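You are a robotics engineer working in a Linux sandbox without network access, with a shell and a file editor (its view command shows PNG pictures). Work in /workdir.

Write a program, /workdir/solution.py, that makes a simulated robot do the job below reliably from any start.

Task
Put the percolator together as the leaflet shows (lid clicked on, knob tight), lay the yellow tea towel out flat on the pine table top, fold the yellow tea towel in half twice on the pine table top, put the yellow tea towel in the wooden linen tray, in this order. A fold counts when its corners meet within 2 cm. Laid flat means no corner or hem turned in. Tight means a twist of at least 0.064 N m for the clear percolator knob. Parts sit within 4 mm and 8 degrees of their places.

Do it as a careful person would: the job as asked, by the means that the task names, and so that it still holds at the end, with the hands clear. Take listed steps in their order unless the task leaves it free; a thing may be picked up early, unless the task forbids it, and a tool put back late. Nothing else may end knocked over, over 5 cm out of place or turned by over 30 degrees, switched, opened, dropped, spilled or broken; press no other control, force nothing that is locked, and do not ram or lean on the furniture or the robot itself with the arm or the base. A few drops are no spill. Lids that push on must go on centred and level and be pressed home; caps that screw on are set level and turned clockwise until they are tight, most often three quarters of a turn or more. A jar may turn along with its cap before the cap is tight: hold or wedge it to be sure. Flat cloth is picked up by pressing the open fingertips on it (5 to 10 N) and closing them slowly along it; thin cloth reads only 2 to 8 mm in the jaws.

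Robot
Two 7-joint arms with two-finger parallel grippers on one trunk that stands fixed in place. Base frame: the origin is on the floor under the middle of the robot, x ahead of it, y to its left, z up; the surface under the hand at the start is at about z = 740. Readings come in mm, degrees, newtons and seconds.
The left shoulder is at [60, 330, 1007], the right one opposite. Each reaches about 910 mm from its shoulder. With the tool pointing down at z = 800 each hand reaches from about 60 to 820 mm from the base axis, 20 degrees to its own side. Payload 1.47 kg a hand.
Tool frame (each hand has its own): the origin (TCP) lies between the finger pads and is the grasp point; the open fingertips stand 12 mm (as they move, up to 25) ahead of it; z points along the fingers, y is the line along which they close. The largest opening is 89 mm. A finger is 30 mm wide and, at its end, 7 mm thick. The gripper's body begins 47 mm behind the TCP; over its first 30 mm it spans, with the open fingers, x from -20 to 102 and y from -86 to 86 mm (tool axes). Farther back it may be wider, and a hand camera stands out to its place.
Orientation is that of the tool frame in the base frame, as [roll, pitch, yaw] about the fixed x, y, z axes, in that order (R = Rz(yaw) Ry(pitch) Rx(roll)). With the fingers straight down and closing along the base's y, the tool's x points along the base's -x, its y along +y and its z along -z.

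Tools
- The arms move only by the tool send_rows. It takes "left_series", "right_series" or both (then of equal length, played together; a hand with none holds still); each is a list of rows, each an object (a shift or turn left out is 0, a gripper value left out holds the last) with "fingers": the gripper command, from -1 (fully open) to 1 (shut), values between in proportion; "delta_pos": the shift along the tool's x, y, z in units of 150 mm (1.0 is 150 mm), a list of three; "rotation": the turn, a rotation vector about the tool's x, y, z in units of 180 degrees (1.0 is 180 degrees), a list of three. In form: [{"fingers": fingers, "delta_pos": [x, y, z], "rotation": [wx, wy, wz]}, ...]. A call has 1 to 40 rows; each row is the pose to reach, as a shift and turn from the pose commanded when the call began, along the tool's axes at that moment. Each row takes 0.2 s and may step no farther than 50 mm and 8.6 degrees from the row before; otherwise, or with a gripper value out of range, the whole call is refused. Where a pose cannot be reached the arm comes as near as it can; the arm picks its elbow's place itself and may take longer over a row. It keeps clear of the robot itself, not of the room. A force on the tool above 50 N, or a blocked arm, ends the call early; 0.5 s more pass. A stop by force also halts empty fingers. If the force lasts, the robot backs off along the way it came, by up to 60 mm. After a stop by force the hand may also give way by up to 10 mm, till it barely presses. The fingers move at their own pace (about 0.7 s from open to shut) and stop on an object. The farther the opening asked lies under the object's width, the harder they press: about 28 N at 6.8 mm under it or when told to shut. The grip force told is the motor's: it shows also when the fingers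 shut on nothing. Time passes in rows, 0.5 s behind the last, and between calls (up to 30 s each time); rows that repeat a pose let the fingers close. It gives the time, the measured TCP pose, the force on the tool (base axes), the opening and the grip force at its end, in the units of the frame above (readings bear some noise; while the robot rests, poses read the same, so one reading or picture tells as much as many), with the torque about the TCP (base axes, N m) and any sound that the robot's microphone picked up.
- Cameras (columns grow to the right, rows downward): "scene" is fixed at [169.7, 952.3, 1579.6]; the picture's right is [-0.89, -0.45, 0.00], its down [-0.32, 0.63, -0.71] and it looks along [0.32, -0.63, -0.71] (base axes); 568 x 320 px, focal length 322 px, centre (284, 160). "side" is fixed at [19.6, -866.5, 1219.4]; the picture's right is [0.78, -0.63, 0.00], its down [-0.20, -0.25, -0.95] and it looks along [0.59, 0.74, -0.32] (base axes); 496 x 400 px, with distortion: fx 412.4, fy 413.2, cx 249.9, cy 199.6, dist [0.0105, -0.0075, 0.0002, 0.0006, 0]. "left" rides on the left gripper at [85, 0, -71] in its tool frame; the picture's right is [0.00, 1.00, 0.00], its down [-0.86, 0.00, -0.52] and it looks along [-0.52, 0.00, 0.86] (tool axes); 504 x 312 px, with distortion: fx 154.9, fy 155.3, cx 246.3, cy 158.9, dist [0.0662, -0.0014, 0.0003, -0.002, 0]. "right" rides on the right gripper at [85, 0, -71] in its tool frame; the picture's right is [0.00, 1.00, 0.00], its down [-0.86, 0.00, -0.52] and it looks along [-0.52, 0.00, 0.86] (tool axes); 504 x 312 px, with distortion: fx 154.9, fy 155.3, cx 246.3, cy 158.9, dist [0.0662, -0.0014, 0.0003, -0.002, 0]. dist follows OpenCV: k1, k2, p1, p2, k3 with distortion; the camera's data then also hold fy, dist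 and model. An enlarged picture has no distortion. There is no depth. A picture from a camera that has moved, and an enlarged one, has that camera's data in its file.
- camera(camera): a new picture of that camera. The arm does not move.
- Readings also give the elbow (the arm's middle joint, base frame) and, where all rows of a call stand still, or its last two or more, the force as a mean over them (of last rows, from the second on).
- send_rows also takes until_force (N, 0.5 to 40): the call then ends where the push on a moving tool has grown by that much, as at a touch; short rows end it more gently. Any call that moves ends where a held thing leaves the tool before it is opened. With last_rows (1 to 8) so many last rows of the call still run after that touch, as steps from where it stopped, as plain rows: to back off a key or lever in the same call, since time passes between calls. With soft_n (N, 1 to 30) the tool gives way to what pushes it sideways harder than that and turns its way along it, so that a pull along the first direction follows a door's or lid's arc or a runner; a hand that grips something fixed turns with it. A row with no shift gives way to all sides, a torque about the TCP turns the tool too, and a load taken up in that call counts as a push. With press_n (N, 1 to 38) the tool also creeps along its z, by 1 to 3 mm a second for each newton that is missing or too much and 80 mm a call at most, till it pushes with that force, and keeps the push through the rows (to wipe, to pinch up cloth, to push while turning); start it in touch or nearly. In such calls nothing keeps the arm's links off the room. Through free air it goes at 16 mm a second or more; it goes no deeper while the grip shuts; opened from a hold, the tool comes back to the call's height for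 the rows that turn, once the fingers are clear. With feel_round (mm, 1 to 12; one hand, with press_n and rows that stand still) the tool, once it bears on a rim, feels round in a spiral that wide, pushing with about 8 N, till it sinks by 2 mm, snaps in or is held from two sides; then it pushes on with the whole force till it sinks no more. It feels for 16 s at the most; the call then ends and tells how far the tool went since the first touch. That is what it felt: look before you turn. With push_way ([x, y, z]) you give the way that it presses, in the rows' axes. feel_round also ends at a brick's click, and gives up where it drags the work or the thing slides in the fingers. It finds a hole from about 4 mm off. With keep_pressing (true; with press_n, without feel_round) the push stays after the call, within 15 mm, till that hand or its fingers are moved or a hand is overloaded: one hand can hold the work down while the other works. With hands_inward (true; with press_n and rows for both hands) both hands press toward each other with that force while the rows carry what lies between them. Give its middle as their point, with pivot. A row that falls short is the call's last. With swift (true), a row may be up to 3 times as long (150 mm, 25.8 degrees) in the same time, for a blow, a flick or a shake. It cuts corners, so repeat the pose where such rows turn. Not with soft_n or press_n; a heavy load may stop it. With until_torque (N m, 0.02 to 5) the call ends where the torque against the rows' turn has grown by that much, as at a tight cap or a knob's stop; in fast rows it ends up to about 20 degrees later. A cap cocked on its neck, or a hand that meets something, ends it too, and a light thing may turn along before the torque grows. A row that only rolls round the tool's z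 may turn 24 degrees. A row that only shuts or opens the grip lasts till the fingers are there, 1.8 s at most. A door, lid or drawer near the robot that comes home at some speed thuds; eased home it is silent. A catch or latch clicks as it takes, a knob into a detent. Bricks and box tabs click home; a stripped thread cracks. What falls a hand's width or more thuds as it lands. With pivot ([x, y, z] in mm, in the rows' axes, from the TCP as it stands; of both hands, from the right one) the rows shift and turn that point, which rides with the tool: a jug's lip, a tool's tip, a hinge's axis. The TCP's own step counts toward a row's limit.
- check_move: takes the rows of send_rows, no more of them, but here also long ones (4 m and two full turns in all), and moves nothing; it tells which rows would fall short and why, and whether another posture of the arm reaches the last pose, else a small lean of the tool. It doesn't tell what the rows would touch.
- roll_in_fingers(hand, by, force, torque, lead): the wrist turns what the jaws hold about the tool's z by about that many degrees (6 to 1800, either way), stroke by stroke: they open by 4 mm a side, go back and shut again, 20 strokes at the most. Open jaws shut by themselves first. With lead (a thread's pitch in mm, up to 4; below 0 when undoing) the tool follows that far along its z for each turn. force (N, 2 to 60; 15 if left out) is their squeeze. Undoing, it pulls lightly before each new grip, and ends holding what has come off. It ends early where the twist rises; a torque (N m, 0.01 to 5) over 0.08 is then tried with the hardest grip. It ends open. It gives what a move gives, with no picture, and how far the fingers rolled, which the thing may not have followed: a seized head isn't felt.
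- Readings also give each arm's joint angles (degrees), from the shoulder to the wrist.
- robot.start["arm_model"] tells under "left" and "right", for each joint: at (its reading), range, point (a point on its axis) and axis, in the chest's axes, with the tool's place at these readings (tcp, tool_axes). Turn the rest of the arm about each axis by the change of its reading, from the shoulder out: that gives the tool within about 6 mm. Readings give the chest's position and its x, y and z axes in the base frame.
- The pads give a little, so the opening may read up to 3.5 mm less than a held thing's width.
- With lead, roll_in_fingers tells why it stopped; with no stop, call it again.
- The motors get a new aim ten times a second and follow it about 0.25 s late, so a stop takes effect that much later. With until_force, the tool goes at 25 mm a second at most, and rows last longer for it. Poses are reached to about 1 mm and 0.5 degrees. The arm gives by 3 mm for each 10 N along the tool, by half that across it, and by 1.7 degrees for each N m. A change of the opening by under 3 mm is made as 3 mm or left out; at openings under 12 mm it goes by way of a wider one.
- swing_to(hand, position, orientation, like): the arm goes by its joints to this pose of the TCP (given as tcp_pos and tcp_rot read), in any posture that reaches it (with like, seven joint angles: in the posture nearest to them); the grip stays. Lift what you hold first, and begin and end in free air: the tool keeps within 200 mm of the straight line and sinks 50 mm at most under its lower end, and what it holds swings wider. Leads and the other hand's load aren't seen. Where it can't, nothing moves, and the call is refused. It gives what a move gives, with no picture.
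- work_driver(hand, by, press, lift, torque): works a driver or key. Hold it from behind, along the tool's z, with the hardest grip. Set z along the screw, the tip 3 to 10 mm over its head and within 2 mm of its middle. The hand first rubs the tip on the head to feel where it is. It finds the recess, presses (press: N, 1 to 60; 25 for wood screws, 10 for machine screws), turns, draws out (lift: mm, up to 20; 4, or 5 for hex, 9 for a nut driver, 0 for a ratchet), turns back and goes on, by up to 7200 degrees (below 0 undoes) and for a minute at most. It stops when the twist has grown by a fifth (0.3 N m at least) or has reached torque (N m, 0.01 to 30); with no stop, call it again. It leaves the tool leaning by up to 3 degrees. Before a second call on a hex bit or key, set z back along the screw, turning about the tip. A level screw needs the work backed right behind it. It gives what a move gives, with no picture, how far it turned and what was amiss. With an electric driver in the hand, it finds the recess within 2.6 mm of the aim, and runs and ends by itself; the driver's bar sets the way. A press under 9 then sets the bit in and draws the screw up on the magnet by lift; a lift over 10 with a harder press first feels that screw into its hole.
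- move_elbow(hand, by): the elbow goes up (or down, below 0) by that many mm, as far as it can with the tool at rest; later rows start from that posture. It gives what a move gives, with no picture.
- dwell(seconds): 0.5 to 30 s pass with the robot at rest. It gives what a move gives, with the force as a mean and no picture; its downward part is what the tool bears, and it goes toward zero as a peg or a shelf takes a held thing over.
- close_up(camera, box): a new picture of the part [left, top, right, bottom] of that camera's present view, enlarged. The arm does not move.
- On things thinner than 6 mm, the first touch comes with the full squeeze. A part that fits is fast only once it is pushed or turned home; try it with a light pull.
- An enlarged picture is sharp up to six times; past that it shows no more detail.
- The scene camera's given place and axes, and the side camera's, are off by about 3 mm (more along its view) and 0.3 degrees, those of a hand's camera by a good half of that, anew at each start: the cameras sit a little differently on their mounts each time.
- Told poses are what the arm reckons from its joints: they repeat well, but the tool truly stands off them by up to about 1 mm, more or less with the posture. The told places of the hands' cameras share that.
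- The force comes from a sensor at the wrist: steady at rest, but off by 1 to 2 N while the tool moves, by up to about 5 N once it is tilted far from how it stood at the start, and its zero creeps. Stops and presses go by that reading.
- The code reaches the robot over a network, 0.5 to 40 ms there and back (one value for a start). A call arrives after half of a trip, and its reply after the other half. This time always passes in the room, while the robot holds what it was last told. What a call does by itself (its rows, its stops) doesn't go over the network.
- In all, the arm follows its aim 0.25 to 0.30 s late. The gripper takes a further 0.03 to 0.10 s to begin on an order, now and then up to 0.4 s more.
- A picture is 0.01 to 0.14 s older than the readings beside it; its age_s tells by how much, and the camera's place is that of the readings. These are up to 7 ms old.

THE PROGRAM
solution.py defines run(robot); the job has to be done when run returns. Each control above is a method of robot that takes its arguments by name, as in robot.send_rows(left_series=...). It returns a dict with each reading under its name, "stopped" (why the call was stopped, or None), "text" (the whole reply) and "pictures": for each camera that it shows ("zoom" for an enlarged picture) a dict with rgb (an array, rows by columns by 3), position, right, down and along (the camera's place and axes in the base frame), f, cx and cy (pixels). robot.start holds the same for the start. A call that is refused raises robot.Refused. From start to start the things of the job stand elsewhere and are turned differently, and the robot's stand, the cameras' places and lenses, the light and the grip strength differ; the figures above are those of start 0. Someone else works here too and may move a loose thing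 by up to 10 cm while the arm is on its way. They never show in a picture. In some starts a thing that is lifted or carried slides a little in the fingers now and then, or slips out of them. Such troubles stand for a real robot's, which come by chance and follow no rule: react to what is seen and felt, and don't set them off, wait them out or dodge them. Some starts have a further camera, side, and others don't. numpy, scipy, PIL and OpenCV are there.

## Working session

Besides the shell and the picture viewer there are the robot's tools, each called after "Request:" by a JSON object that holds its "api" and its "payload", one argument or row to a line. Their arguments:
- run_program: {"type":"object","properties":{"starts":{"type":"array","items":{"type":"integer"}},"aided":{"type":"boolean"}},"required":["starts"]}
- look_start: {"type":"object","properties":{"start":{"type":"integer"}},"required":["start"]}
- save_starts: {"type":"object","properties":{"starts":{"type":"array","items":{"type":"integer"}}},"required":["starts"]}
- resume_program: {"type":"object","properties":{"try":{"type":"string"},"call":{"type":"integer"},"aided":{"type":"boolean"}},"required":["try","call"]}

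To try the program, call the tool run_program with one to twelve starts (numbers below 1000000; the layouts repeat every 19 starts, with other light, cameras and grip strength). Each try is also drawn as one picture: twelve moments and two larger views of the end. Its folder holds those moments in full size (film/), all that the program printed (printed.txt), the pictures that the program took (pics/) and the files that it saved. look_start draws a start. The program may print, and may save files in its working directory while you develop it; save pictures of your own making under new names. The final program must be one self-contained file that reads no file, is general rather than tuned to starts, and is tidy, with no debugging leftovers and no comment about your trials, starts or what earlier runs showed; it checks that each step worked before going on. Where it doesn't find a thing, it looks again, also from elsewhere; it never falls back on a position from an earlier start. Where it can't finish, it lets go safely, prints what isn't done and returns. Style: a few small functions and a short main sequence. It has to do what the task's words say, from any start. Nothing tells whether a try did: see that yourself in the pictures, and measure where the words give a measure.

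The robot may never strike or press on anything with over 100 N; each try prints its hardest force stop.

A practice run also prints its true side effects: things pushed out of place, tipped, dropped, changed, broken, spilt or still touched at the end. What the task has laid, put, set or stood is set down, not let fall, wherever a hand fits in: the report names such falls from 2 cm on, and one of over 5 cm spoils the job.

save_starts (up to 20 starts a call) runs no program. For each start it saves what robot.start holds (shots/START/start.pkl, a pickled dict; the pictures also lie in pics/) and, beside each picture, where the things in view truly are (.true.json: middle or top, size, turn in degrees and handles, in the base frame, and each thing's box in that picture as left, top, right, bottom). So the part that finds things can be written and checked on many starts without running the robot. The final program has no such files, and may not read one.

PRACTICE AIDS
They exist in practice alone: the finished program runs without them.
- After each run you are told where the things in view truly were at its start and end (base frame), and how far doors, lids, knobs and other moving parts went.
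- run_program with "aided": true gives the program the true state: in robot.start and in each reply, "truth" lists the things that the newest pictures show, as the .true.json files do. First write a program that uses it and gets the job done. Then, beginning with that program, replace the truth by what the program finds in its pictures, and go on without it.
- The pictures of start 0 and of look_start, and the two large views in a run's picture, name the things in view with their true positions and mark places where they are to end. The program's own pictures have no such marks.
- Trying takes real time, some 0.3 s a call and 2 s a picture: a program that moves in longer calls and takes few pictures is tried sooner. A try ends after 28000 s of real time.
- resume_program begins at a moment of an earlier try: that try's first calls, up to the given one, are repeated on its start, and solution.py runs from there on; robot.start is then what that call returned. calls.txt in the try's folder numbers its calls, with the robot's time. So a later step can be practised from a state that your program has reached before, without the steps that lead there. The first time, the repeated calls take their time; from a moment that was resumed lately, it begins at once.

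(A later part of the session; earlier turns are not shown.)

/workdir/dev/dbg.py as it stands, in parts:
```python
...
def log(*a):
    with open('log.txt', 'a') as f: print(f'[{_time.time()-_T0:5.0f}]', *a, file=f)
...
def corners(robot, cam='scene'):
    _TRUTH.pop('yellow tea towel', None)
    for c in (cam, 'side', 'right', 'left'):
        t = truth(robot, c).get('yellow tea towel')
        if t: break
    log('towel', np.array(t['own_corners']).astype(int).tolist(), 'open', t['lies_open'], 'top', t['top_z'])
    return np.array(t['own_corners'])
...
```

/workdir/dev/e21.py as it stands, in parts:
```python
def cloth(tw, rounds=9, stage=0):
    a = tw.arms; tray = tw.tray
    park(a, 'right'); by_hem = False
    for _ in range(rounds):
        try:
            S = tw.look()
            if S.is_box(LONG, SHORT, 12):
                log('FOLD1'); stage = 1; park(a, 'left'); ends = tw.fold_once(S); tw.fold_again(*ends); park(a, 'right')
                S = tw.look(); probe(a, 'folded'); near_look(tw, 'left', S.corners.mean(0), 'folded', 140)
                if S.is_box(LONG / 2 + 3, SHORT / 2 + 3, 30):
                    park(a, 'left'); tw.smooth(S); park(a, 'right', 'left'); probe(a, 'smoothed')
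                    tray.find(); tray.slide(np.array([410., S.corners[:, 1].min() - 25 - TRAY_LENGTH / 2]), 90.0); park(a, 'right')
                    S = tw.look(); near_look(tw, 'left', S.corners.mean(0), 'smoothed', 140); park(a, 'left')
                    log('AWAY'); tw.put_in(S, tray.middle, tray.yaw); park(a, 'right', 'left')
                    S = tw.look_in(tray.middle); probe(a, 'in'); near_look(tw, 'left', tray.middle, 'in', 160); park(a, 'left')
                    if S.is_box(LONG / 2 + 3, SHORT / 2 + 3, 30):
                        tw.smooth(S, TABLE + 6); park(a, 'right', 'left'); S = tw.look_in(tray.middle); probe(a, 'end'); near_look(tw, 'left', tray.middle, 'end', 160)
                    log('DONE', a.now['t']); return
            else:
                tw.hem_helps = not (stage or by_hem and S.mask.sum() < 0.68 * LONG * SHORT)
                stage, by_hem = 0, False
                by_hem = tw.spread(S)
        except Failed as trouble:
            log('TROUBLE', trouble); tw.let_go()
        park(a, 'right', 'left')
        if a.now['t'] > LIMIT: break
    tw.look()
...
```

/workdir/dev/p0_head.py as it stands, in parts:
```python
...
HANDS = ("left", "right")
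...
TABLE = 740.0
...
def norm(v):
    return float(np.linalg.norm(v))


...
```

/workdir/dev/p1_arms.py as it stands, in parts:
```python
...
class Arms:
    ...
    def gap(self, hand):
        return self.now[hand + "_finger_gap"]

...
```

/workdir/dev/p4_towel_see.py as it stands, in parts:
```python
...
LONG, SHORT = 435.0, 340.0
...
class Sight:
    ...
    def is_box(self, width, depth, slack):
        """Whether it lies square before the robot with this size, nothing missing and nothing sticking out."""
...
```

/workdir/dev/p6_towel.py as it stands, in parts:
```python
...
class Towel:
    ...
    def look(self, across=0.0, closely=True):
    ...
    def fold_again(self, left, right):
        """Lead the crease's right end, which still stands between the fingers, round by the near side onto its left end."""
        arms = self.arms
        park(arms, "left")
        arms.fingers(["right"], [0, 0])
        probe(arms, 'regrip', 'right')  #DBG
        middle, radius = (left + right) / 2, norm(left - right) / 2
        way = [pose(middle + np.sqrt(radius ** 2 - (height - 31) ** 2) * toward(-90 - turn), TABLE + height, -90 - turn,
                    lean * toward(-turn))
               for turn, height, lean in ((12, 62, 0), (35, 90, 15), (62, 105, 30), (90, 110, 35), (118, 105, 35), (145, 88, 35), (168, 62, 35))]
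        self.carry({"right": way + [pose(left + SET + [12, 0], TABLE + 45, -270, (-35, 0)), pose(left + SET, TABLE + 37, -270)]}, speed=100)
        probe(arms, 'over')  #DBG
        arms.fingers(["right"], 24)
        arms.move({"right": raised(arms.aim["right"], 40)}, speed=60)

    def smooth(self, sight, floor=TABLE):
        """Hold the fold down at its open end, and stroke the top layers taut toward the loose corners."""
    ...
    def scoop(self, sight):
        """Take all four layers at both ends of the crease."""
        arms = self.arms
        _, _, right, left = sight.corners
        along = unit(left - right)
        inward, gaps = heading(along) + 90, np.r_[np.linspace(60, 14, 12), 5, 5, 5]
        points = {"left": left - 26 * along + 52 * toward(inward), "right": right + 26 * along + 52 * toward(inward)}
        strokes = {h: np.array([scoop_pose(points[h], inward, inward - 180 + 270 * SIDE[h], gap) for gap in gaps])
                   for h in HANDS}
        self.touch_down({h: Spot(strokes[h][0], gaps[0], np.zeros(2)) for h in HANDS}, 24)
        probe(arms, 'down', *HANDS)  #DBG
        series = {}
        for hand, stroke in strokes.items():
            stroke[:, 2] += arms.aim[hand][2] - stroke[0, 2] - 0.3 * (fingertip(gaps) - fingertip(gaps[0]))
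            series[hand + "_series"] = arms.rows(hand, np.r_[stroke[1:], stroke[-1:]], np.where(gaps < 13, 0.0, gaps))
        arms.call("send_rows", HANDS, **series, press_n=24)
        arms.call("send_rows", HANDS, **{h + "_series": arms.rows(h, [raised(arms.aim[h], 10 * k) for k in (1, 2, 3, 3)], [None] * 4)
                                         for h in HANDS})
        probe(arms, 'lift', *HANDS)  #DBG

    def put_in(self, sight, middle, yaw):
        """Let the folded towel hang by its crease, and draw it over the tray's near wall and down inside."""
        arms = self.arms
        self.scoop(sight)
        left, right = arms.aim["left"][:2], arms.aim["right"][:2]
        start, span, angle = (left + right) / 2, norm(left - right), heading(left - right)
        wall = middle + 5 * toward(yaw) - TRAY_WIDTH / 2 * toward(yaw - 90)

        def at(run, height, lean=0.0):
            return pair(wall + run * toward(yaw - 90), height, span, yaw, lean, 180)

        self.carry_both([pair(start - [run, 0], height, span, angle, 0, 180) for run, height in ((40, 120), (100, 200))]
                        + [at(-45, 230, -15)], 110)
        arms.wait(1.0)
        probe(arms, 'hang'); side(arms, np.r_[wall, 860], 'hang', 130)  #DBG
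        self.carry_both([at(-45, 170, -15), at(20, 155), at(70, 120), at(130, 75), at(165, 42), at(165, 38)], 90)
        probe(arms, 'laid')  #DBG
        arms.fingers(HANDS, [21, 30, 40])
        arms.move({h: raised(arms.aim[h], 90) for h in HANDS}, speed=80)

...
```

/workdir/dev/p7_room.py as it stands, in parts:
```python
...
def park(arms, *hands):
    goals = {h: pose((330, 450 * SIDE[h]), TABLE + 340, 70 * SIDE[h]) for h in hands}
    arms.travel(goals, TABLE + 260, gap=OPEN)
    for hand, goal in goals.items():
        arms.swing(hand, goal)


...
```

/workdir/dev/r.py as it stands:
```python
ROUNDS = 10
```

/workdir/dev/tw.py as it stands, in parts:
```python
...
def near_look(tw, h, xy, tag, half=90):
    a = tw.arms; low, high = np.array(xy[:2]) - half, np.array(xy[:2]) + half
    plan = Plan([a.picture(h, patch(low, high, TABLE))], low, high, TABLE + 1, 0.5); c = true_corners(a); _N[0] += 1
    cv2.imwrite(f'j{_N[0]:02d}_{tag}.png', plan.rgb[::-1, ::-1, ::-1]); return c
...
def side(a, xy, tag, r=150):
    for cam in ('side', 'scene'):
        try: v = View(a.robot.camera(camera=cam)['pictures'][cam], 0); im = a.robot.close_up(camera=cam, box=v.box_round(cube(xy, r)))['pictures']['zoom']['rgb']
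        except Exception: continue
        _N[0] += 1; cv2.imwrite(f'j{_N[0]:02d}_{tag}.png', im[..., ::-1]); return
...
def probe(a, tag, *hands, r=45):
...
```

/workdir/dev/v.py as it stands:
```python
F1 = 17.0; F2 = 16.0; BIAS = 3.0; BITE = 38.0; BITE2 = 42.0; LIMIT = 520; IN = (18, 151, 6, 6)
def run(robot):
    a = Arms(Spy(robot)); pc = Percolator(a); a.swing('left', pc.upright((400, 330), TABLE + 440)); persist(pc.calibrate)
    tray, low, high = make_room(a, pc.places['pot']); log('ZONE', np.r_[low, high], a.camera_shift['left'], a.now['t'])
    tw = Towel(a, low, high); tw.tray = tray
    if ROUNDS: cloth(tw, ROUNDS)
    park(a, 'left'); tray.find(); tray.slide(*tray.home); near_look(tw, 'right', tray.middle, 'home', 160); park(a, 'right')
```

View /workdir/m0.png

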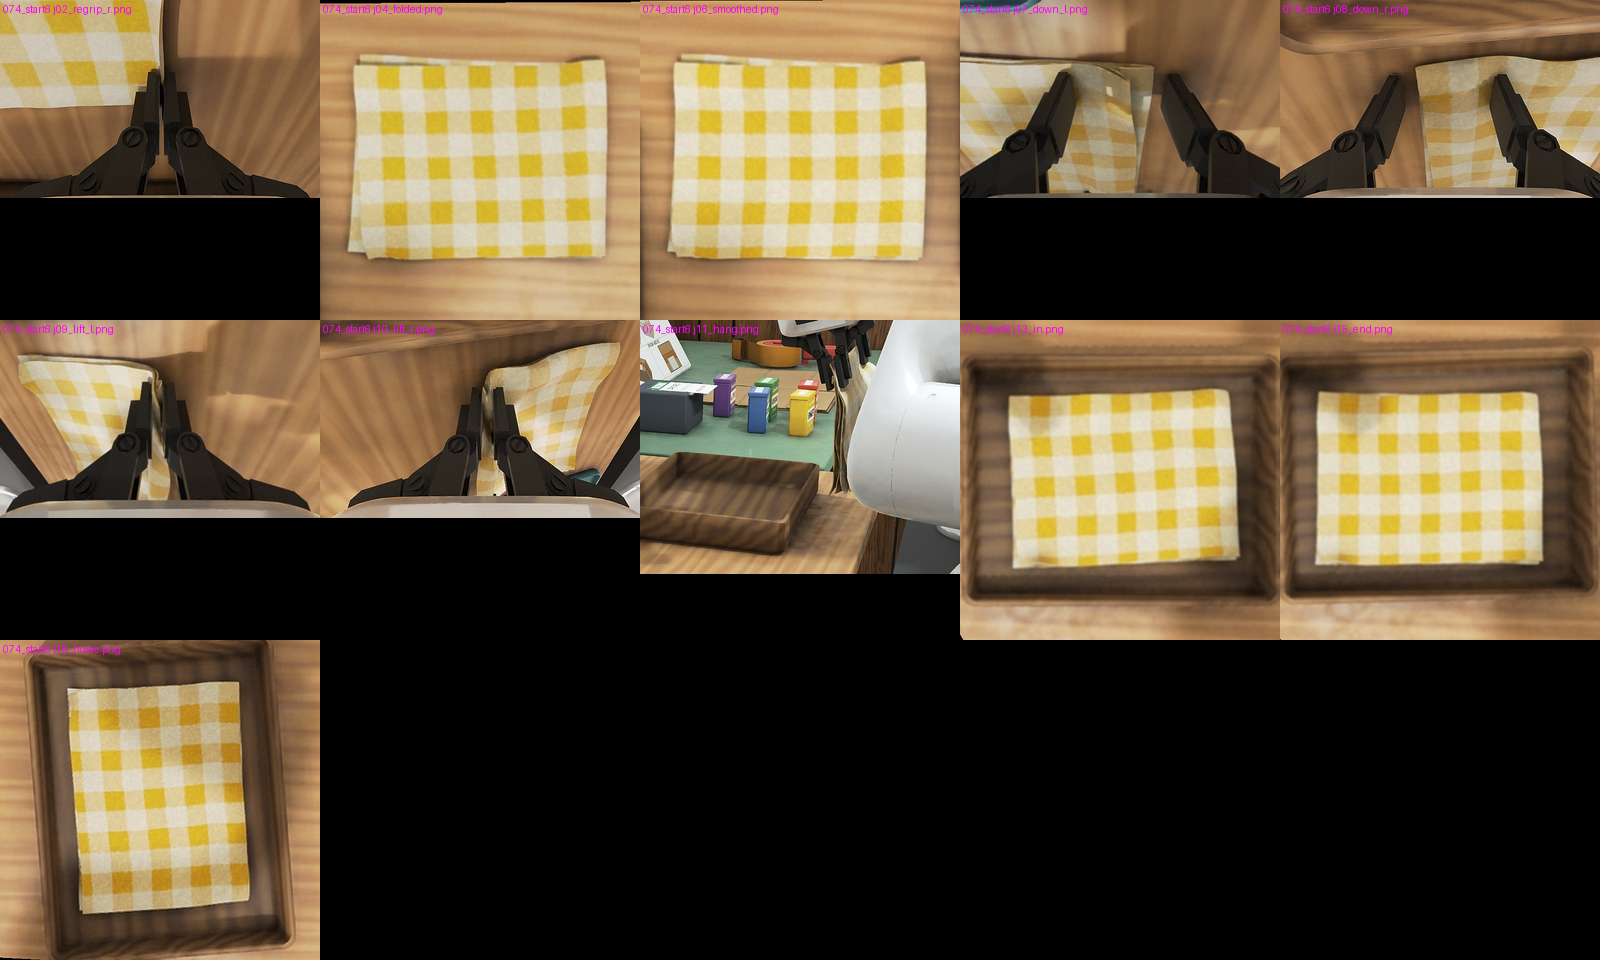

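```bash
cd /workdir && cp dev/p6_towel.py dev/old4_p6.py && cat ev.py && cat dev/p7_room.py dev/p4_towel_see.py dev/p2_view.py
```

```text
#!/usr/bin/env python3
# ev.py RUN [thumb width] [starts] : one line of events per start + montage m0.png of the plans
import sys,glob,re,cv2,numpy as np
w=int(sys.argv[2]) if len(sys.argv)>2 else 270; rows=[]; per=1900//w
for d in sorted(glob.glob(f'runs/{sys.argv[1]}_start*')):
    s=d.split('start')[1]
    if len(sys.argv)>3 and s not in sys.argv[3].split(','): continue
    o=[]
    for l in open(d+'/log.txt'):
        l=l[8:].strip()
        if l.startswith('shut'): o.append(l.split()[3]+re.search(r'gap (\S+)',l).group(1))
        elif l.startswith('LOOK'): o.append('|'+l[4:].replace(' area ',' ').replace(' hems ',' ').replace(', ',' ').replace(' []',''))
        elif l.startswith('box'): o.append('<'+re.sub(r'\.\d|sizes|askew|stray|missing','',l[12:]).replace('  ',' ').replace('  ',' ').replace('[ ','[').strip()+'>')
        elif l.startswith('true'):
            c=np.array(eval(l[5:l.index('open')])); s2=np.sort(np.linalg.norm(c[:,None,:2]-c[None,:,:2],axis=2),axis=1)
            if 'open True' in l: o.append('{open}')
            elif s2[:,3].max()<60: o.append('{4:%d z%d}'%(s2[:,3].max(),np.ptp(c[:,2])))
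            elif s2[:,1].max()<45 and s2[:,2].min()>300: o.append('{2:%d}'%s2[:,1].max())
        elif l.startswith('WIDTH'): o.append('W'+'/'.join(l.split()[1:4]))
        elif l[:3].isupper() and l[:3].isalpha(): o.append(re.sub(' +',' ',re.sub(r'array|[(),]|q \[.*?\]|\.\d|stopped in row|send_rows','',l))[:150].replace('the towel ','').replace('TROUBLE is','!').replace('[ ','['))
    print('==',s,' '.join(o))
    ims=[]
    for f in sorted(glob.glob(d+'/p[0-9]*.png')):
        i=cv2.imread(f); k=min(w/i.shape[1],int(w*0.72)/i.shape[0],w/400); i=cv2.resize(i,None,fx=k,fy=k,interpolation=cv2.INTER_AREA)[:int(w*.72),:w]; i=cv2.copyMakeBorder(i,0,int(w*.72)-i.shape[0],0,w-i.shape[1],0,value=(70,70,70)); cv2.putText(i,s+':'+f.split('/')[-1][1:-4],(2,12),0,0.42,(0,0,0),1); ims.append(i)
    for k in range(0,len(ims),per): rows.append(np.hstack((ims[k:k+per]+[np.zeros_like(ims[0])]*per)[:per]))
if rows: cv2.imwrite('m0.png',np.vstack(rows))
# ---------------------------------------------------------------- making room

TRAY_LENGTH, TRAY_WIDTH, TRAY_RIM = 285.0, 225.0, TABLE + 45.0


def rectangle(length, width):
    """A closed line that runs clockwise."""
    return np.array([[1, 1], [1, -1], [-1, -1], [-1, 1], [1, 1]]) * [length / 2, width / 2]


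def placed(points, middle, yaw):
    return middle + points @ np.array([toward(yaw), toward(yaw + 90)])


def best_match(plan, tone, lines, yaws):
    """Where lines with the higher tone on their left suit the plan best: (score up to 1, middle, yaw)."""
    slope = np.array(np.gradient(cv2.GaussianBlur(tone, (0, 0), 0.8)))
    slope *= morph(plan.seen, cv2.MORPH_ERODE, 3) / (np.hypot(*slope) + 0.03)
    edges = [edge for line in lines for edge in zip(line, line[1:])]
    points = np.concatenate([np.linspace(a, b, int(norm(b - a))) for a, b in edges]) / plan.cell
    normals = np.concatenate([[toward(heading(b - a) + 90)] * int(norm(b - a)) for a, b in edges])
    margin = int(np.linalg.norm(points, axis=1).max()) + 1
    found = []
    for yaw in yaws:
        stencil = np.zeros((2 * margin + 1, 2 * margin + 1, 2), np.float32)
        np.add.at(stencil, tuple(np.rint(placed(points, margin, yaw)).astype(int).T), placed(normals, 0, yaw) / len(points))
        scores = sum(cv2.filter2D(slope[k], -1, stencil[..., k], borderType=cv2.BORDER_CONSTANT) for k in (0, 1))
        found.append((scores.max(), plan.xy.reshape(-1, 2)[scores.argmax()], yaw))
    return max(found, key=lambda match: match[0])


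def steepest(plan, axis):
    """Where the pine's warm colour sets in along x (axis 0) or y (axis 1)."""
    tone = lab_of(plan.rgb)[..., 1:].sum(-1)
    across = np.ma.median(np.ma.array(tone, mask=~plan.seen), axis=1 - axis).filled(np.nan)
    rise = np.nan_to_num(ndimage.gaussian_filter1d(across, 1.5, order=1, mode="nearest"))
    if rise.max() < 1.2:
        raise Failed("the table's edge was not found")
    log('   edge', axis, round(rise.max(), 1))  #DBG
    return plan.low[axis] + plan.cell * rise.argmax()


def see_table(view):
    """The table's front and right edges, and the draining tray's right end."""
    front = steepest(Plan([view], (140, -350), (340, 150), TABLE, 2.0), 0) + 4
    right = steepest(Plan([view], (front + 420, -650), (front + 560, -300), TABLE, 2.0), 1)
    plan = Plan([view], (front, right + 200), (front + 400, 480), TABLE + 8, 2.0)
    _, red, yellow = np.moveaxis(lab_of(plan.rgb), -1, 0)
    teal = largest(morph((red < -7) & (yellow < 18), cv2.MORPH_OPEN, 3))
    if teal.sum() < 1500:
        raise Failed("the draining tray was not found")
    return front, right, plan.xy[teal][:, 1].min()


def see_leaflet(view):
    """The middle of the leaflet's foot, and how far its nearer end stands out before that."""
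    plan = Plan([view], (480, -400), (800, 450), TABLE, 2.0)
    score, foot, yaw = best_match(plan, paleness(plan.rgb), [np.array([[0, 210], [0, -210]])], np.arange(-25.0, 25.0))
    log('   leaflet', round(score, 2), foot, yaw)  #DBG
    if score < 0.4:
        raise Failed("the leaflet was not found")
    return foot, 210 * abs(toward(yaw)[1])


def see_tray(view, low, high, yaw=0.0):
    """The linen tray's rim is darker than the table, and the walls inside are darker again."""
    plan = Plan([view], low, high, TRAY_RIM, 2.0)
    lines = [rectangle(TRAY_LENGTH - less, TRAY_WIDTH - less) for less in (0, 12)]
    return best_match(plan, np.log(plan.rgb.mean(-1, dtype=np.float32) + 25), lines, round(yaw) + np.arange(-60.0, 60.0))


def park(arms, *hands):
    goals = {h: pose((330, 450 * SIDE[h]), TABLE + 340, 70 * SIDE[h]) for h in hands}
    arms.travel(goals, TABLE + 260, gap=OPEN)
    for hand, goal in goals.items():
        arms.swing(hand, goal)


def survey(arms, see):
    """Look over the whole table, from one place after another till `see` finds what it seeks."""
    def look(stand):
        arms.travel({"left": pose(stand, TABLE + 400, 0, (-10, 0))}, TABLE + 260, gap=OPEN)
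        return see(arms.picture("left", patch((140, -650), (780, 480), TABLE)))

    stands = itertools.cycle(((400, 0), (370, 90), (440, -40), (350, 20)))
    return persist(lambda: look(next(stands)))


def push_leaflet(arms, wanted):
    """Push the leaflet back a little with shut fingers if it stands nearer than wanted; returns where it then begins."""
    def at(x, height):
        return {h: pose((x, foot[1] - 30 + 110 * SIDE[h]), TABLE + 32 + height, 20 * SIDE[h]) for h in HANDS}

    foot, slant = survey(arms, see_leaflet)
    if foot[0] - slant < wanted - 8:
        start, end = foot[0] - 0.7 * slant - 32, np.clip(wanted, foot[0], foot[0] + 38) - 3
        park(arms, "left")
        arms.travel(at(start, 55), TABLE + 210, gap=0)
        touched = arms.move(at(start, 0), speed=25, until_force=3)
        height = arms.place("left")[2] - TABLE - 27 if touched else 0.0
        arms.move(at(start, height))
        arms.move(at(end - 13 + 0.5 * height, height), speed=25, until_force=20)
        arms.move(at(end - 35, 180))
        park(arms, "left", "right")
        foot, slant = survey(arms, see_leaflet)
    return foot[0] - slant


class Tray:
    """The right hand's work on the linen tray."""

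    def __init__(self, arms, near):
        self.arms, self.middle, self.yaw = arms, near, 0.0
        self.find()
        self.home = self.middle, self.yaw

    def find(self):
        """Measure its place from straight above; returns the picture."""
        for shift in ((0, 0), (0, 0), (0, 150), (0, 0), (60, -120), (0, 0)):
            near = self.middle + shift
            out = unit(near - self.arms.shoulder["right"])
            self.arms.travel({"right": pose(near - 59 * out, TABLE + 310, heading(out) - 180, 18 * out)}, TABLE + 260, gap=OPEN)
            view = self.arms.picture("right", patch(near - 240, near + 240, TRAY_RIM))
            score, middle, yaw = see_tray(view, near - 260, near + 260, self.yaw)
            log('TRAY', round(score, 2), middle, yaw, *[np.r_[middle - t['centre'][:2], yaw - t['yaw'] - 90] for t in self.arms.robot.seen if 'linen tray' in t['name']])  #DBG
            if score > 0.33:
                self.middle, self.yaw = middle, yaw
                if norm(middle - near) < 45:
                    return view
        raise Failed("the linen tray was not found")

    def drag(self, middle, yaw):
        """Slide it by its right wall; returns whether the hand had hold of that."""
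        arms = self.arms
        start, *way = (pose(xy + (TRAY_WIDTH / 2 - 3) * toward(turn - 90), TRAY_RIM + 6, turn - 180)
                       for xy, turn in zip(np.linspace(self.middle, middle, 7), np.linspace(self.yaw, yaw, 7)))
        arms.travel({"right": raised(start, 32)}, TABLE + 200, gap=34)
        arms.move({"right": start}, speed=25, until_force=5)
        held = arms.place("right")[2] < start[2] + 6
        if held:
            arms.fingers(["right"], 0)
            held = 2 < arms.gap("right") < 10
        say(arms, 'wall', 'right')  #DBG
        if held:
            arms.move({"right": way}, speed=80, spin=25)
            self.middle, self.yaw = middle, yaw
        arms.fingers(["right"], 30)
        arms.move({"right": raised(arms.aim["right"], 60)}, speed=100)
        return held

    def slide(self, middle, yaw, first=False):
        """Bring it to this place. On the first slide, its home is where the hand truly took it from."""
        for _ in range(5):
            held = self.drag(middle, yaw)
            self.find()
            if first and not held:
                self.home = self.middle, self.yaw
            elif first and norm(self.middle - middle) > 25:
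                self.home = self.home[0] + self.middle - middle, self.home[1]
            first = first and not held
            if norm(self.middle - middle) < 15 and abs(self.yaw - yaw) < 6:
                return
        raise Failed("the linen tray could not be slid to its place")


def make_room(arms, pot):
    """Slide the linen tray aside; returns it, and the corners of the part of the table that is then clear."""
    park(arms, "left", "right")
    front, edge, drainer = survey(arms, see_table)
    room_truth(arms, front, edge, drainer)  #DBG
    left = min(drainer, pot[1] - 145)
    right = max(left - 590, edge + 62)
    near = survey(arms, lambda view: see_tray(view, (front - 30, edge - 100), (front + 520, drainer)))[1]
    park(arms, "left")
    tray = Tray(arms, near)
    tray.slide(np.array([front + 180, right - TRAY_WIDTH / 2]), 0.0, first=True)
    park(arms, "right")
    return tray, (front, right), (push_leaflet(arms, max(front + 15, 270) + 372), left)
# ---------------------------------------------------------------- seeing the towel

LONG, SHORT = 435.0, 340.0
Tip = collections.namedtuple("Tip", "point inward angle")


def local_mean(values, where, reach):
    """The mean of the values round each cell, over the marked cells alone."""
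    where = where.astype(np.float32)
    total, weight = 1e-6 * np.median(values[where > 0]), 1e-6
    for width, share in ((reach, 1.0), (3 * reach, 0.01)):
        total = total + share * cv2.GaussianBlur(values * where, (0, 0), width)
        weight = weight + share * cv2.GaussianBlur(where, (0, 0), width)
    return total / weight


def sharpness(lab, wood):
    """How much the colour changes at each cell, measured against the grain of the wood."""
    slopes = np.dstack(np.gradient(lab, axis=(0, 1)))
    for _ in range(3):
        spread = np.cov(slopes[wood].T) + 0.008 * np.eye(6)
        sharp = np.sqrt(np.einsum("...i,ij,...j", slopes, np.linalg.inv(spread), slopes, optimize=True))
        wood = wood & (sharp < 4.5)
    return sharp


def towel_mask(plan, allowed):
    """Where the plan shows the towel: what lies round its yellow squares and is walled off from the wood."""
    lab = lab_of(plan.rgb)
    light, red, yellow = np.moveaxis(lab, -1, 0)
    usable = morph(plan.seen & allowed, cv2.MORPH_ERODE, 1)
    woody = usable & (red > np.percentile(red[usable], 80))
    red0, yellow0 = np.median(red[woody]), np.median(yellow[woody])
    gold = usable & (yellow > yellow0 + max(11.0, 0.4 * (np.percentile(yellow[usable], 99.7) - yellow0)))
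    gold = morph(gold & (red < 0.3 * yellow), cv2.MORPH_OPEN, 2)
    far = ndimage.distance_transform_edt(~gold)
    bare = usable & (far > 30) & (yellow > 0.4 * yellow0) & (red > 0.4 * red0)
    if not gold.any() or bare.sum() < 500:
        return gold
    walls = morph(sharpness(lab, bare) > 6.0, cv2.MORPH_CLOSE, 1)
    rooms, _ = ndimage.label(~walls & usable & ~gold)
    wood = np.isin(rooms, rooms[(bare & (far > 38) | (far > 65)) & (rooms > 0)])
    light0, red0, yellow0 = (local_mean(c, wood & (yellow > 0.3 * yellow0), 8) for c in (light, red, yellow))
    shade = (light < light0 - 2) & (red * yellow0 > (red0 + 1) * yellow)
    mask = morph(usable & (far < 65) & ~wood & ~shade & (red > -0.3 * yellow - 6), cv2.MORPH_OPEN, 2)
    mask = largest(morph(ndimage.binary_fill_holes(morph(mask, cv2.MORPH_CLOSE, 3)), cv2.MORPH_OPEN, 3), gold)
    return morph(morph(mask, cv2.MORPH_CLOSE, 11), cv2.MORPH_ERODE, 1)


def tips_of(outline, arm=32):
    """The outline's pointed places."""
    back, ahead = np.roll(outline, arm, 0) - outline, np.roll(outline, -arm, 0) - outline
    angle = (np.degrees(np.arctan2(back[:, 1], back[:, 0]) - np.arctan2(ahead[:, 1], ahead[:, 0]))) % 360
    tips = []
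    for i in np.flatnonzero((angle == ndimage.minimum_filter1d(angle, arm + 1, mode="wrap")) & (angle < 140)):
        sides = [outline[(i + way * np.arange(7, arm + 12)) % len(outline)] for way in (1, -1)]
        ways = [unit(s[len(s) // 2:].mean(0) - s[:len(s) // 2].mean(0)) for s in sides]
        point, opening = outline[i], (heading(ways[1]) - heading(ways[0])) % 360
        if 50 < opening < 130:
            run = np.linalg.solve(np.c_[ways[0], -ways[1]], sides[1].mean(0) - sides[0].mean(0))
            meeting = sides[0].mean(0) + run[0] * ways[0]
            point = meeting if norm(meeting - point) < 9 else point
        tips.append(Tip(point, heading(ways[0]) + opening / 2, opening))
    return tips


def corners_of(outline):
    """Where the outline's four sides meet: near left, near right, far right, far left."""
    box = cv2.boxPoints(cv2.minAreaRect(outline.astype(np.float32)))
    box = box[np.argsort([(heading(p - box.mean(0)) - 90) % 360 for p in box])]
    lines = []
    for a, b in zip(box, np.roll(box, -1, 0)):
        along, inward = ((outline - a) @ toward(heading(b - a) + turn) for turn in (0, 90))
        side = outline[(np.abs(along / norm(b - a) - 0.5) < 0.38) & (inward < 35)]
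        if len(side) < 30:
            return box
        dx, dy, x, y = cv2.fitLine(side.astype(np.float32), cv2.DIST_HUBER, 0, 0.01, 0.01).ravel()
        lines.append([-dy, dx, dx * y - dy * x])
    pairs = np.stack([np.roll(lines, 1, 0), lines], 1)
    return np.linalg.solve(pairs[..., :2], pairs[..., 2:])[..., 0]


class Sight:
    """The towel as it lies: its outline, its tips, and the way its checks run."""

    def __init__(self, plan, allowed):
        self.plan, self.mask = plan, towel_mask(plan, allowed)
        if self.mask.sum() < 3000:
            raise Failed("the towel was not found")
        self.outline = plan.outline(self.mask)
        self.corners = corners_of(self.outline)
        self.missing = np.linalg.norm(self.outline[:, None] - self.corners, axis=2).min(0)
        inside = allowed & plan.seen
        inside[[0, -1]] = inside[:, [0, -1]] = False
        inside = morph(inside, cv2.MORPH_ERODE, 4)
        self.tips = [tip for tip in tips_of(self.outline) if self.at(inside, tip.point)]
        down, across = np.gradient(lab_of(plan.rgb, 1.5)[..., 2])
        slope = (down + 1j * across) * morph(self.mask, cv2.MORPH_ERODE, 4)
        fourfold = slope ** 4 / (np.abs(slope) ** 2 + 1e-9)
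        fourfold = ndimage.gaussian_filter(fourfold.real, 9) + 1j * ndimage.gaussian_filter(fourfold.imag, 9)
        self.grain = self.mask * fourfold / (np.abs(fourfold) + 1e-12)

    def at(self, field, points):
        cells = np.clip(np.rint(points - self.plan.low).astype(int), 0, np.array(field.shape) - 1)
        return field[cells[..., 0], cells[..., 1]]

    def with_grain(self, points, direction):
        """1 where the checks at these points run along this direction, -1 where they run aslant."""
        return float(np.mean(self.at(self.grain, points) * np.exp(-4j * np.radians(direction))).real)

    def squareness(self, tip):
        """How much a tip looks like one of the towel's own corners, up to 1."""
        return self.with_grain(tip.point + 28 * toward(tip.inward), tip.inward + 45) - abs(tip.angle - 90) / 45

    def is_box(self, width, depth, slack):
        """Whether it lies square before the robot with this size, nothing missing and nothing sticking out."""
        sides = np.roll(self.corners, -1, 0) - self.corners
        sizes = np.linalg.norm(sides, axis=1) - [width, depth, width, depth]
        askew = max(abs(wrap(heading(side), 90.0)) for side in sides)
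        shape = self.corners.astype(np.float32)
        stray = max(abs(cv2.pointPolygonTest(shape, point.tolist(), True)) for point in self.outline[::3])
        missing = self.missing.max()
        log('   box', width, depth, 'sizes', sizes, 'askew', round(askew), 'stray', round(stray, 1), 'missing', round(missing, 1)) if np.abs(sizes).max() < 50 else 0  #DBG
        return max(np.abs(sizes).max(), stray, missing) < slack and askew < 15

    def long_hems(self):
        """Pairs of tips that a long hem on top seems to join: (score, left tip, right tip, way into the cloth)."""
        found = []
        for a, b in itertools.permutations(self.tips, 2):
            run = b.point - a.point
            if run[1] < 0 and 350 < norm(run) < 460:
                normal = toward(heading(run) + 90)
                normal *= np.sign(normal @ (toward(a.inward) + toward(b.inward)))
                strip = a.point + np.linspace(0.12, 0.88, 30)[:, None] * run + 24 * normal
                ends = sum(max(0.0, self.squareness(tip)) for tip in (a, b))
                found.append((self.with_grain(strip, heading(run)) - abs(norm(run) - LONG) / 400 + 0.1 * ends,
                              a, b, heading(normal)))
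        return sorted(found, key=lambda hem: -hem[0])


# ---------------------------------------------------------------- pictures

class View:
    """A picture with its camera."""

    def __init__(self, picture, shift):
        self.rgb = picture["rgb"]
        self.eye = np.array(picture["position"], float) + shift
        self.axes = np.array([picture["right"], picture["down"], picture["along"]], float)
        self.focal = np.array([picture["f"], picture.get("fy", picture["f"])], float)
        self.centre = np.array([picture["cx"], picture["cy"]], float)
        self.dist = np.array(picture.get("dist", np.zeros(5)), float)
        self.size = np.array(self.rgb.shape[1::-1])

    def project(self, points):
        local = (np.asarray(points, float) - self.eye) @ self.axes.T
        depth = np.maximum(local[..., 2], 1e-3)
        x, y = local[..., 0] / depth, local[..., 1] / depth
        k1, k2, p1, p2, _ = self.dist
        r2 = np.minimum(x * x + y * y, 9.0)
        gain = 1 + k1 * r2 + k2 * r2 * r2
        bent = np.stack([x * gain + 2 * p1 * x * y + p2 * (r2 + 2 * x * x),
                         y * gain + p1 * (r2 + 2 * y * y) + 2 * p2 * x * y], -1)
        return bent * self.focal + self.centre - 0.5

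    def rays(self, pixels):
        flat = (np.asarray(pixels, float).reshape(-1, 1, 2) + 0.5 - self.centre) / self.focal
        flat = cv2.undistortPoints(flat, np.eye(3), self.dist).reshape(-1, 2)
        return np.c_[flat, np.ones(len(flat))] @ self.axes

    def on_level(self, pixels, z):
        rays = self.rays(pixels)
        return self.eye + rays * ((z - self.eye[2]) / rays[:, 2:])

    def box_round(self, points):
        """The part of the picture that holds these points."""
        pixels = self.project(points).reshape(-1, 2)
        low = np.clip(pixels.min(0), 0, self.size - 30)
        return [int(round(edge)) for edge in np.r_[low, np.clip(pixels.max(0), low + 30, self.size)]]


def patch(low, high, z):
    return np.array([[x, y, z] for x in (low[0], high[0]) for y in (low[1], high[1])])


def circle(middle, radius):
    return middle + np.c_[radius * toward(np.arange(0, 360, 30)).T, np.zeros(12)]


def lab_of(rgb, blur=0.8):
    """Lightness, redness and yellowness."""
    return cv2.cvtColor(cv2.GaussianBlur(rgb.astype(np.float32) / 255.0, (0, 0), blur), cv2.COLOR_RGB2Lab)


def disc(radius):
    size = 2 * int(round(radius)) + 1
    return cv2.getStructuringElement(cv2.MORPH_ELLIPSE, (size, size))


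def morph(mask, how, radius):
    return cv2.morphologyEx(mask.astype(np.uint8), how, disc(radius)) > 0


def largest(mask, weight=None):
    labels, count = ndimage.label(mask)
    if not count:
        return mask
    return labels == 1 + np.argmax(ndimage.sum(mask if weight is None else weight, labels, range(1, count + 1)))


class Plan:
    """What some views show of a level, drawn from above; rows run along x, columns along y."""

    def __init__(self, views, low, high, z, cell=1.0):
        self.low, self.cell = np.array(low, float), cell
        self.xy = np.stack(np.meshgrid(*[np.arange(a, b, cell) for a, b in zip(low, high)], indexing="ij"), -1)
        points = np.dstack([self.xy, np.full(self.xy.shape[:2], z)])
        self.rgb = np.zeros(self.xy.shape[:2] + (3,), np.uint8)
        self.seen = np.zeros(self.xy.shape[:2], bool)
        for view in views:
            pixels = view.project(points).astype(np.float32)
            inside = ((pixels >= 0) & (pixels <= view.size - 1)).all(-1)
            self.rgb[inside] = cv2.remap(view.rgb, pixels, None, cv2.INTER_LINEAR)[inside]
            self.seen |= inside

    def outline(self, mask):
        """The mask's border, anticlockwise, a point for each millimetre."""
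        loops, _ = cv2.findContours(mask.astype(np.uint8), cv2.RETR_EXTERNAL, cv2.CHAIN_APPROX_NONE)
        loop = max(loops, key=len)[:, 0, ::-1] * self.cell + self.low
        loop = ndimage.gaussian_filter1d(loop, 1.5, axis=0, mode="wrap")
        if cv2.contourArea(loop.astype(np.float32), oriented=True) < 0:
            loop = loop[::-1]
        run = np.r_[0, np.cumsum(np.linalg.norm(np.diff(loop, axis=0), axis=1))]
        return np.stack([np.interp(np.arange(0, run[-1]), run, c) for c in loop.T], -1)
```

```bash
cd /workdir && python3 - <<'EOF'
s=open('dev/e21.py').read()
a=s.index("                    if S.is_box(LONG / 2 + 3, SHORT / 2 + 3, 30):\n                        tw.smooth(S, TABLE + 6)")
b=s.index("                    log('DONE'")
s=s[:a]+"                    S.is_box(LONG / 2 + 3, SHORT / 2 + 3, 30)\n"+s[b:]
s=s.replace("probe(a, 'folded'); near_look(tw, 'left', S.corners.mean(0), 'folded', 140)","probe(a, 'folded')")
s=s.replace("S = tw.look(); near_look(tw, 'left', S.corners.mean(0), 'smoothed', 140); park(a, 'left')","S = tw.look(); S.is_box(LONG / 2 + 3, SHORT / 2 + 3, 30); park(a, 'left')")
s=s.replace("probe(a, 'in'); near_look(tw, 'left', tray.middle, 'in', 160); park","probe(a, 'in'); park")
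open('dev/e21.py','w').write(s)
s=open('dev/p6_towel.py').read()
s=s.replace("        probe(arms, 'regrip', 'right')  #DBG\n","").replace("        probe(arms, 'over')  #DBG\n","").replace("        probe(arms, 'down', *HANDS)  #DBG\n","").replace("        probe(arms, 'laid')  #DBG\n","")
s=s.replace("probe(arms, 'lift', *HANDS)  #DBG","log('LIFT', *[arms.gap(h) for h in HANDS])  #DBG").replace("        probe(arms, 'hang'); side(arms, np.r_[wall, 860], 'hang', 130)  #DBG\n","")
open('dev/p6_towel.py','w').write(s)
s=open('ev.py').read()
s=s.replace("""            elif s2[:,3].max()<60: o.append('{4:%d z%d}'%(s2[:,3].max(),np.ptp(c[:,2])))
            elif s2[:,1].max()<45 and s2[:,2].min()>300: o.append('{2:%d}'%s2[:,1].max())
""","""        elif l.startswith('P '):
            w_=l.split(); c=np.array([[int(k) for k in p.split(',')] for p in w_[3:7]]) if len(w_)>6 else np.zeros((4,3),int)
            if w_[1]=='half':
                near=[int(np.argsort(np.linalg.norm(c-p,axis=1))[1]) for p in c]; o.append('half{'+' '.join('%d,%d'%tuple((c[i]-c[j])[:2]*(1 if c[i,2]>c[j,2] else -1)) for i,j in sorted(enumerate(near),key=lambda k:-c[k[0],1]) if i<j)+'}')
            else: c=c[np.argsort(c[:,2],kind='stable')]; o.append(w_[1]+w_[2]+'{'+' '.join('%d,%d,%d'%tuple(p-c[0]) for p in c[1:])+'}')
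        elif l.startswith('TRAY') or l.startswith('ROOM') or l.startswith('HEM'): pass
""")
open('ev.py','w').write(s)
EOF
./mk.sh p5_percolator.py p6_towel.py p7_room.py tw.py e21.py v.py r.py
```

```text
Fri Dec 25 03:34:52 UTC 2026
```

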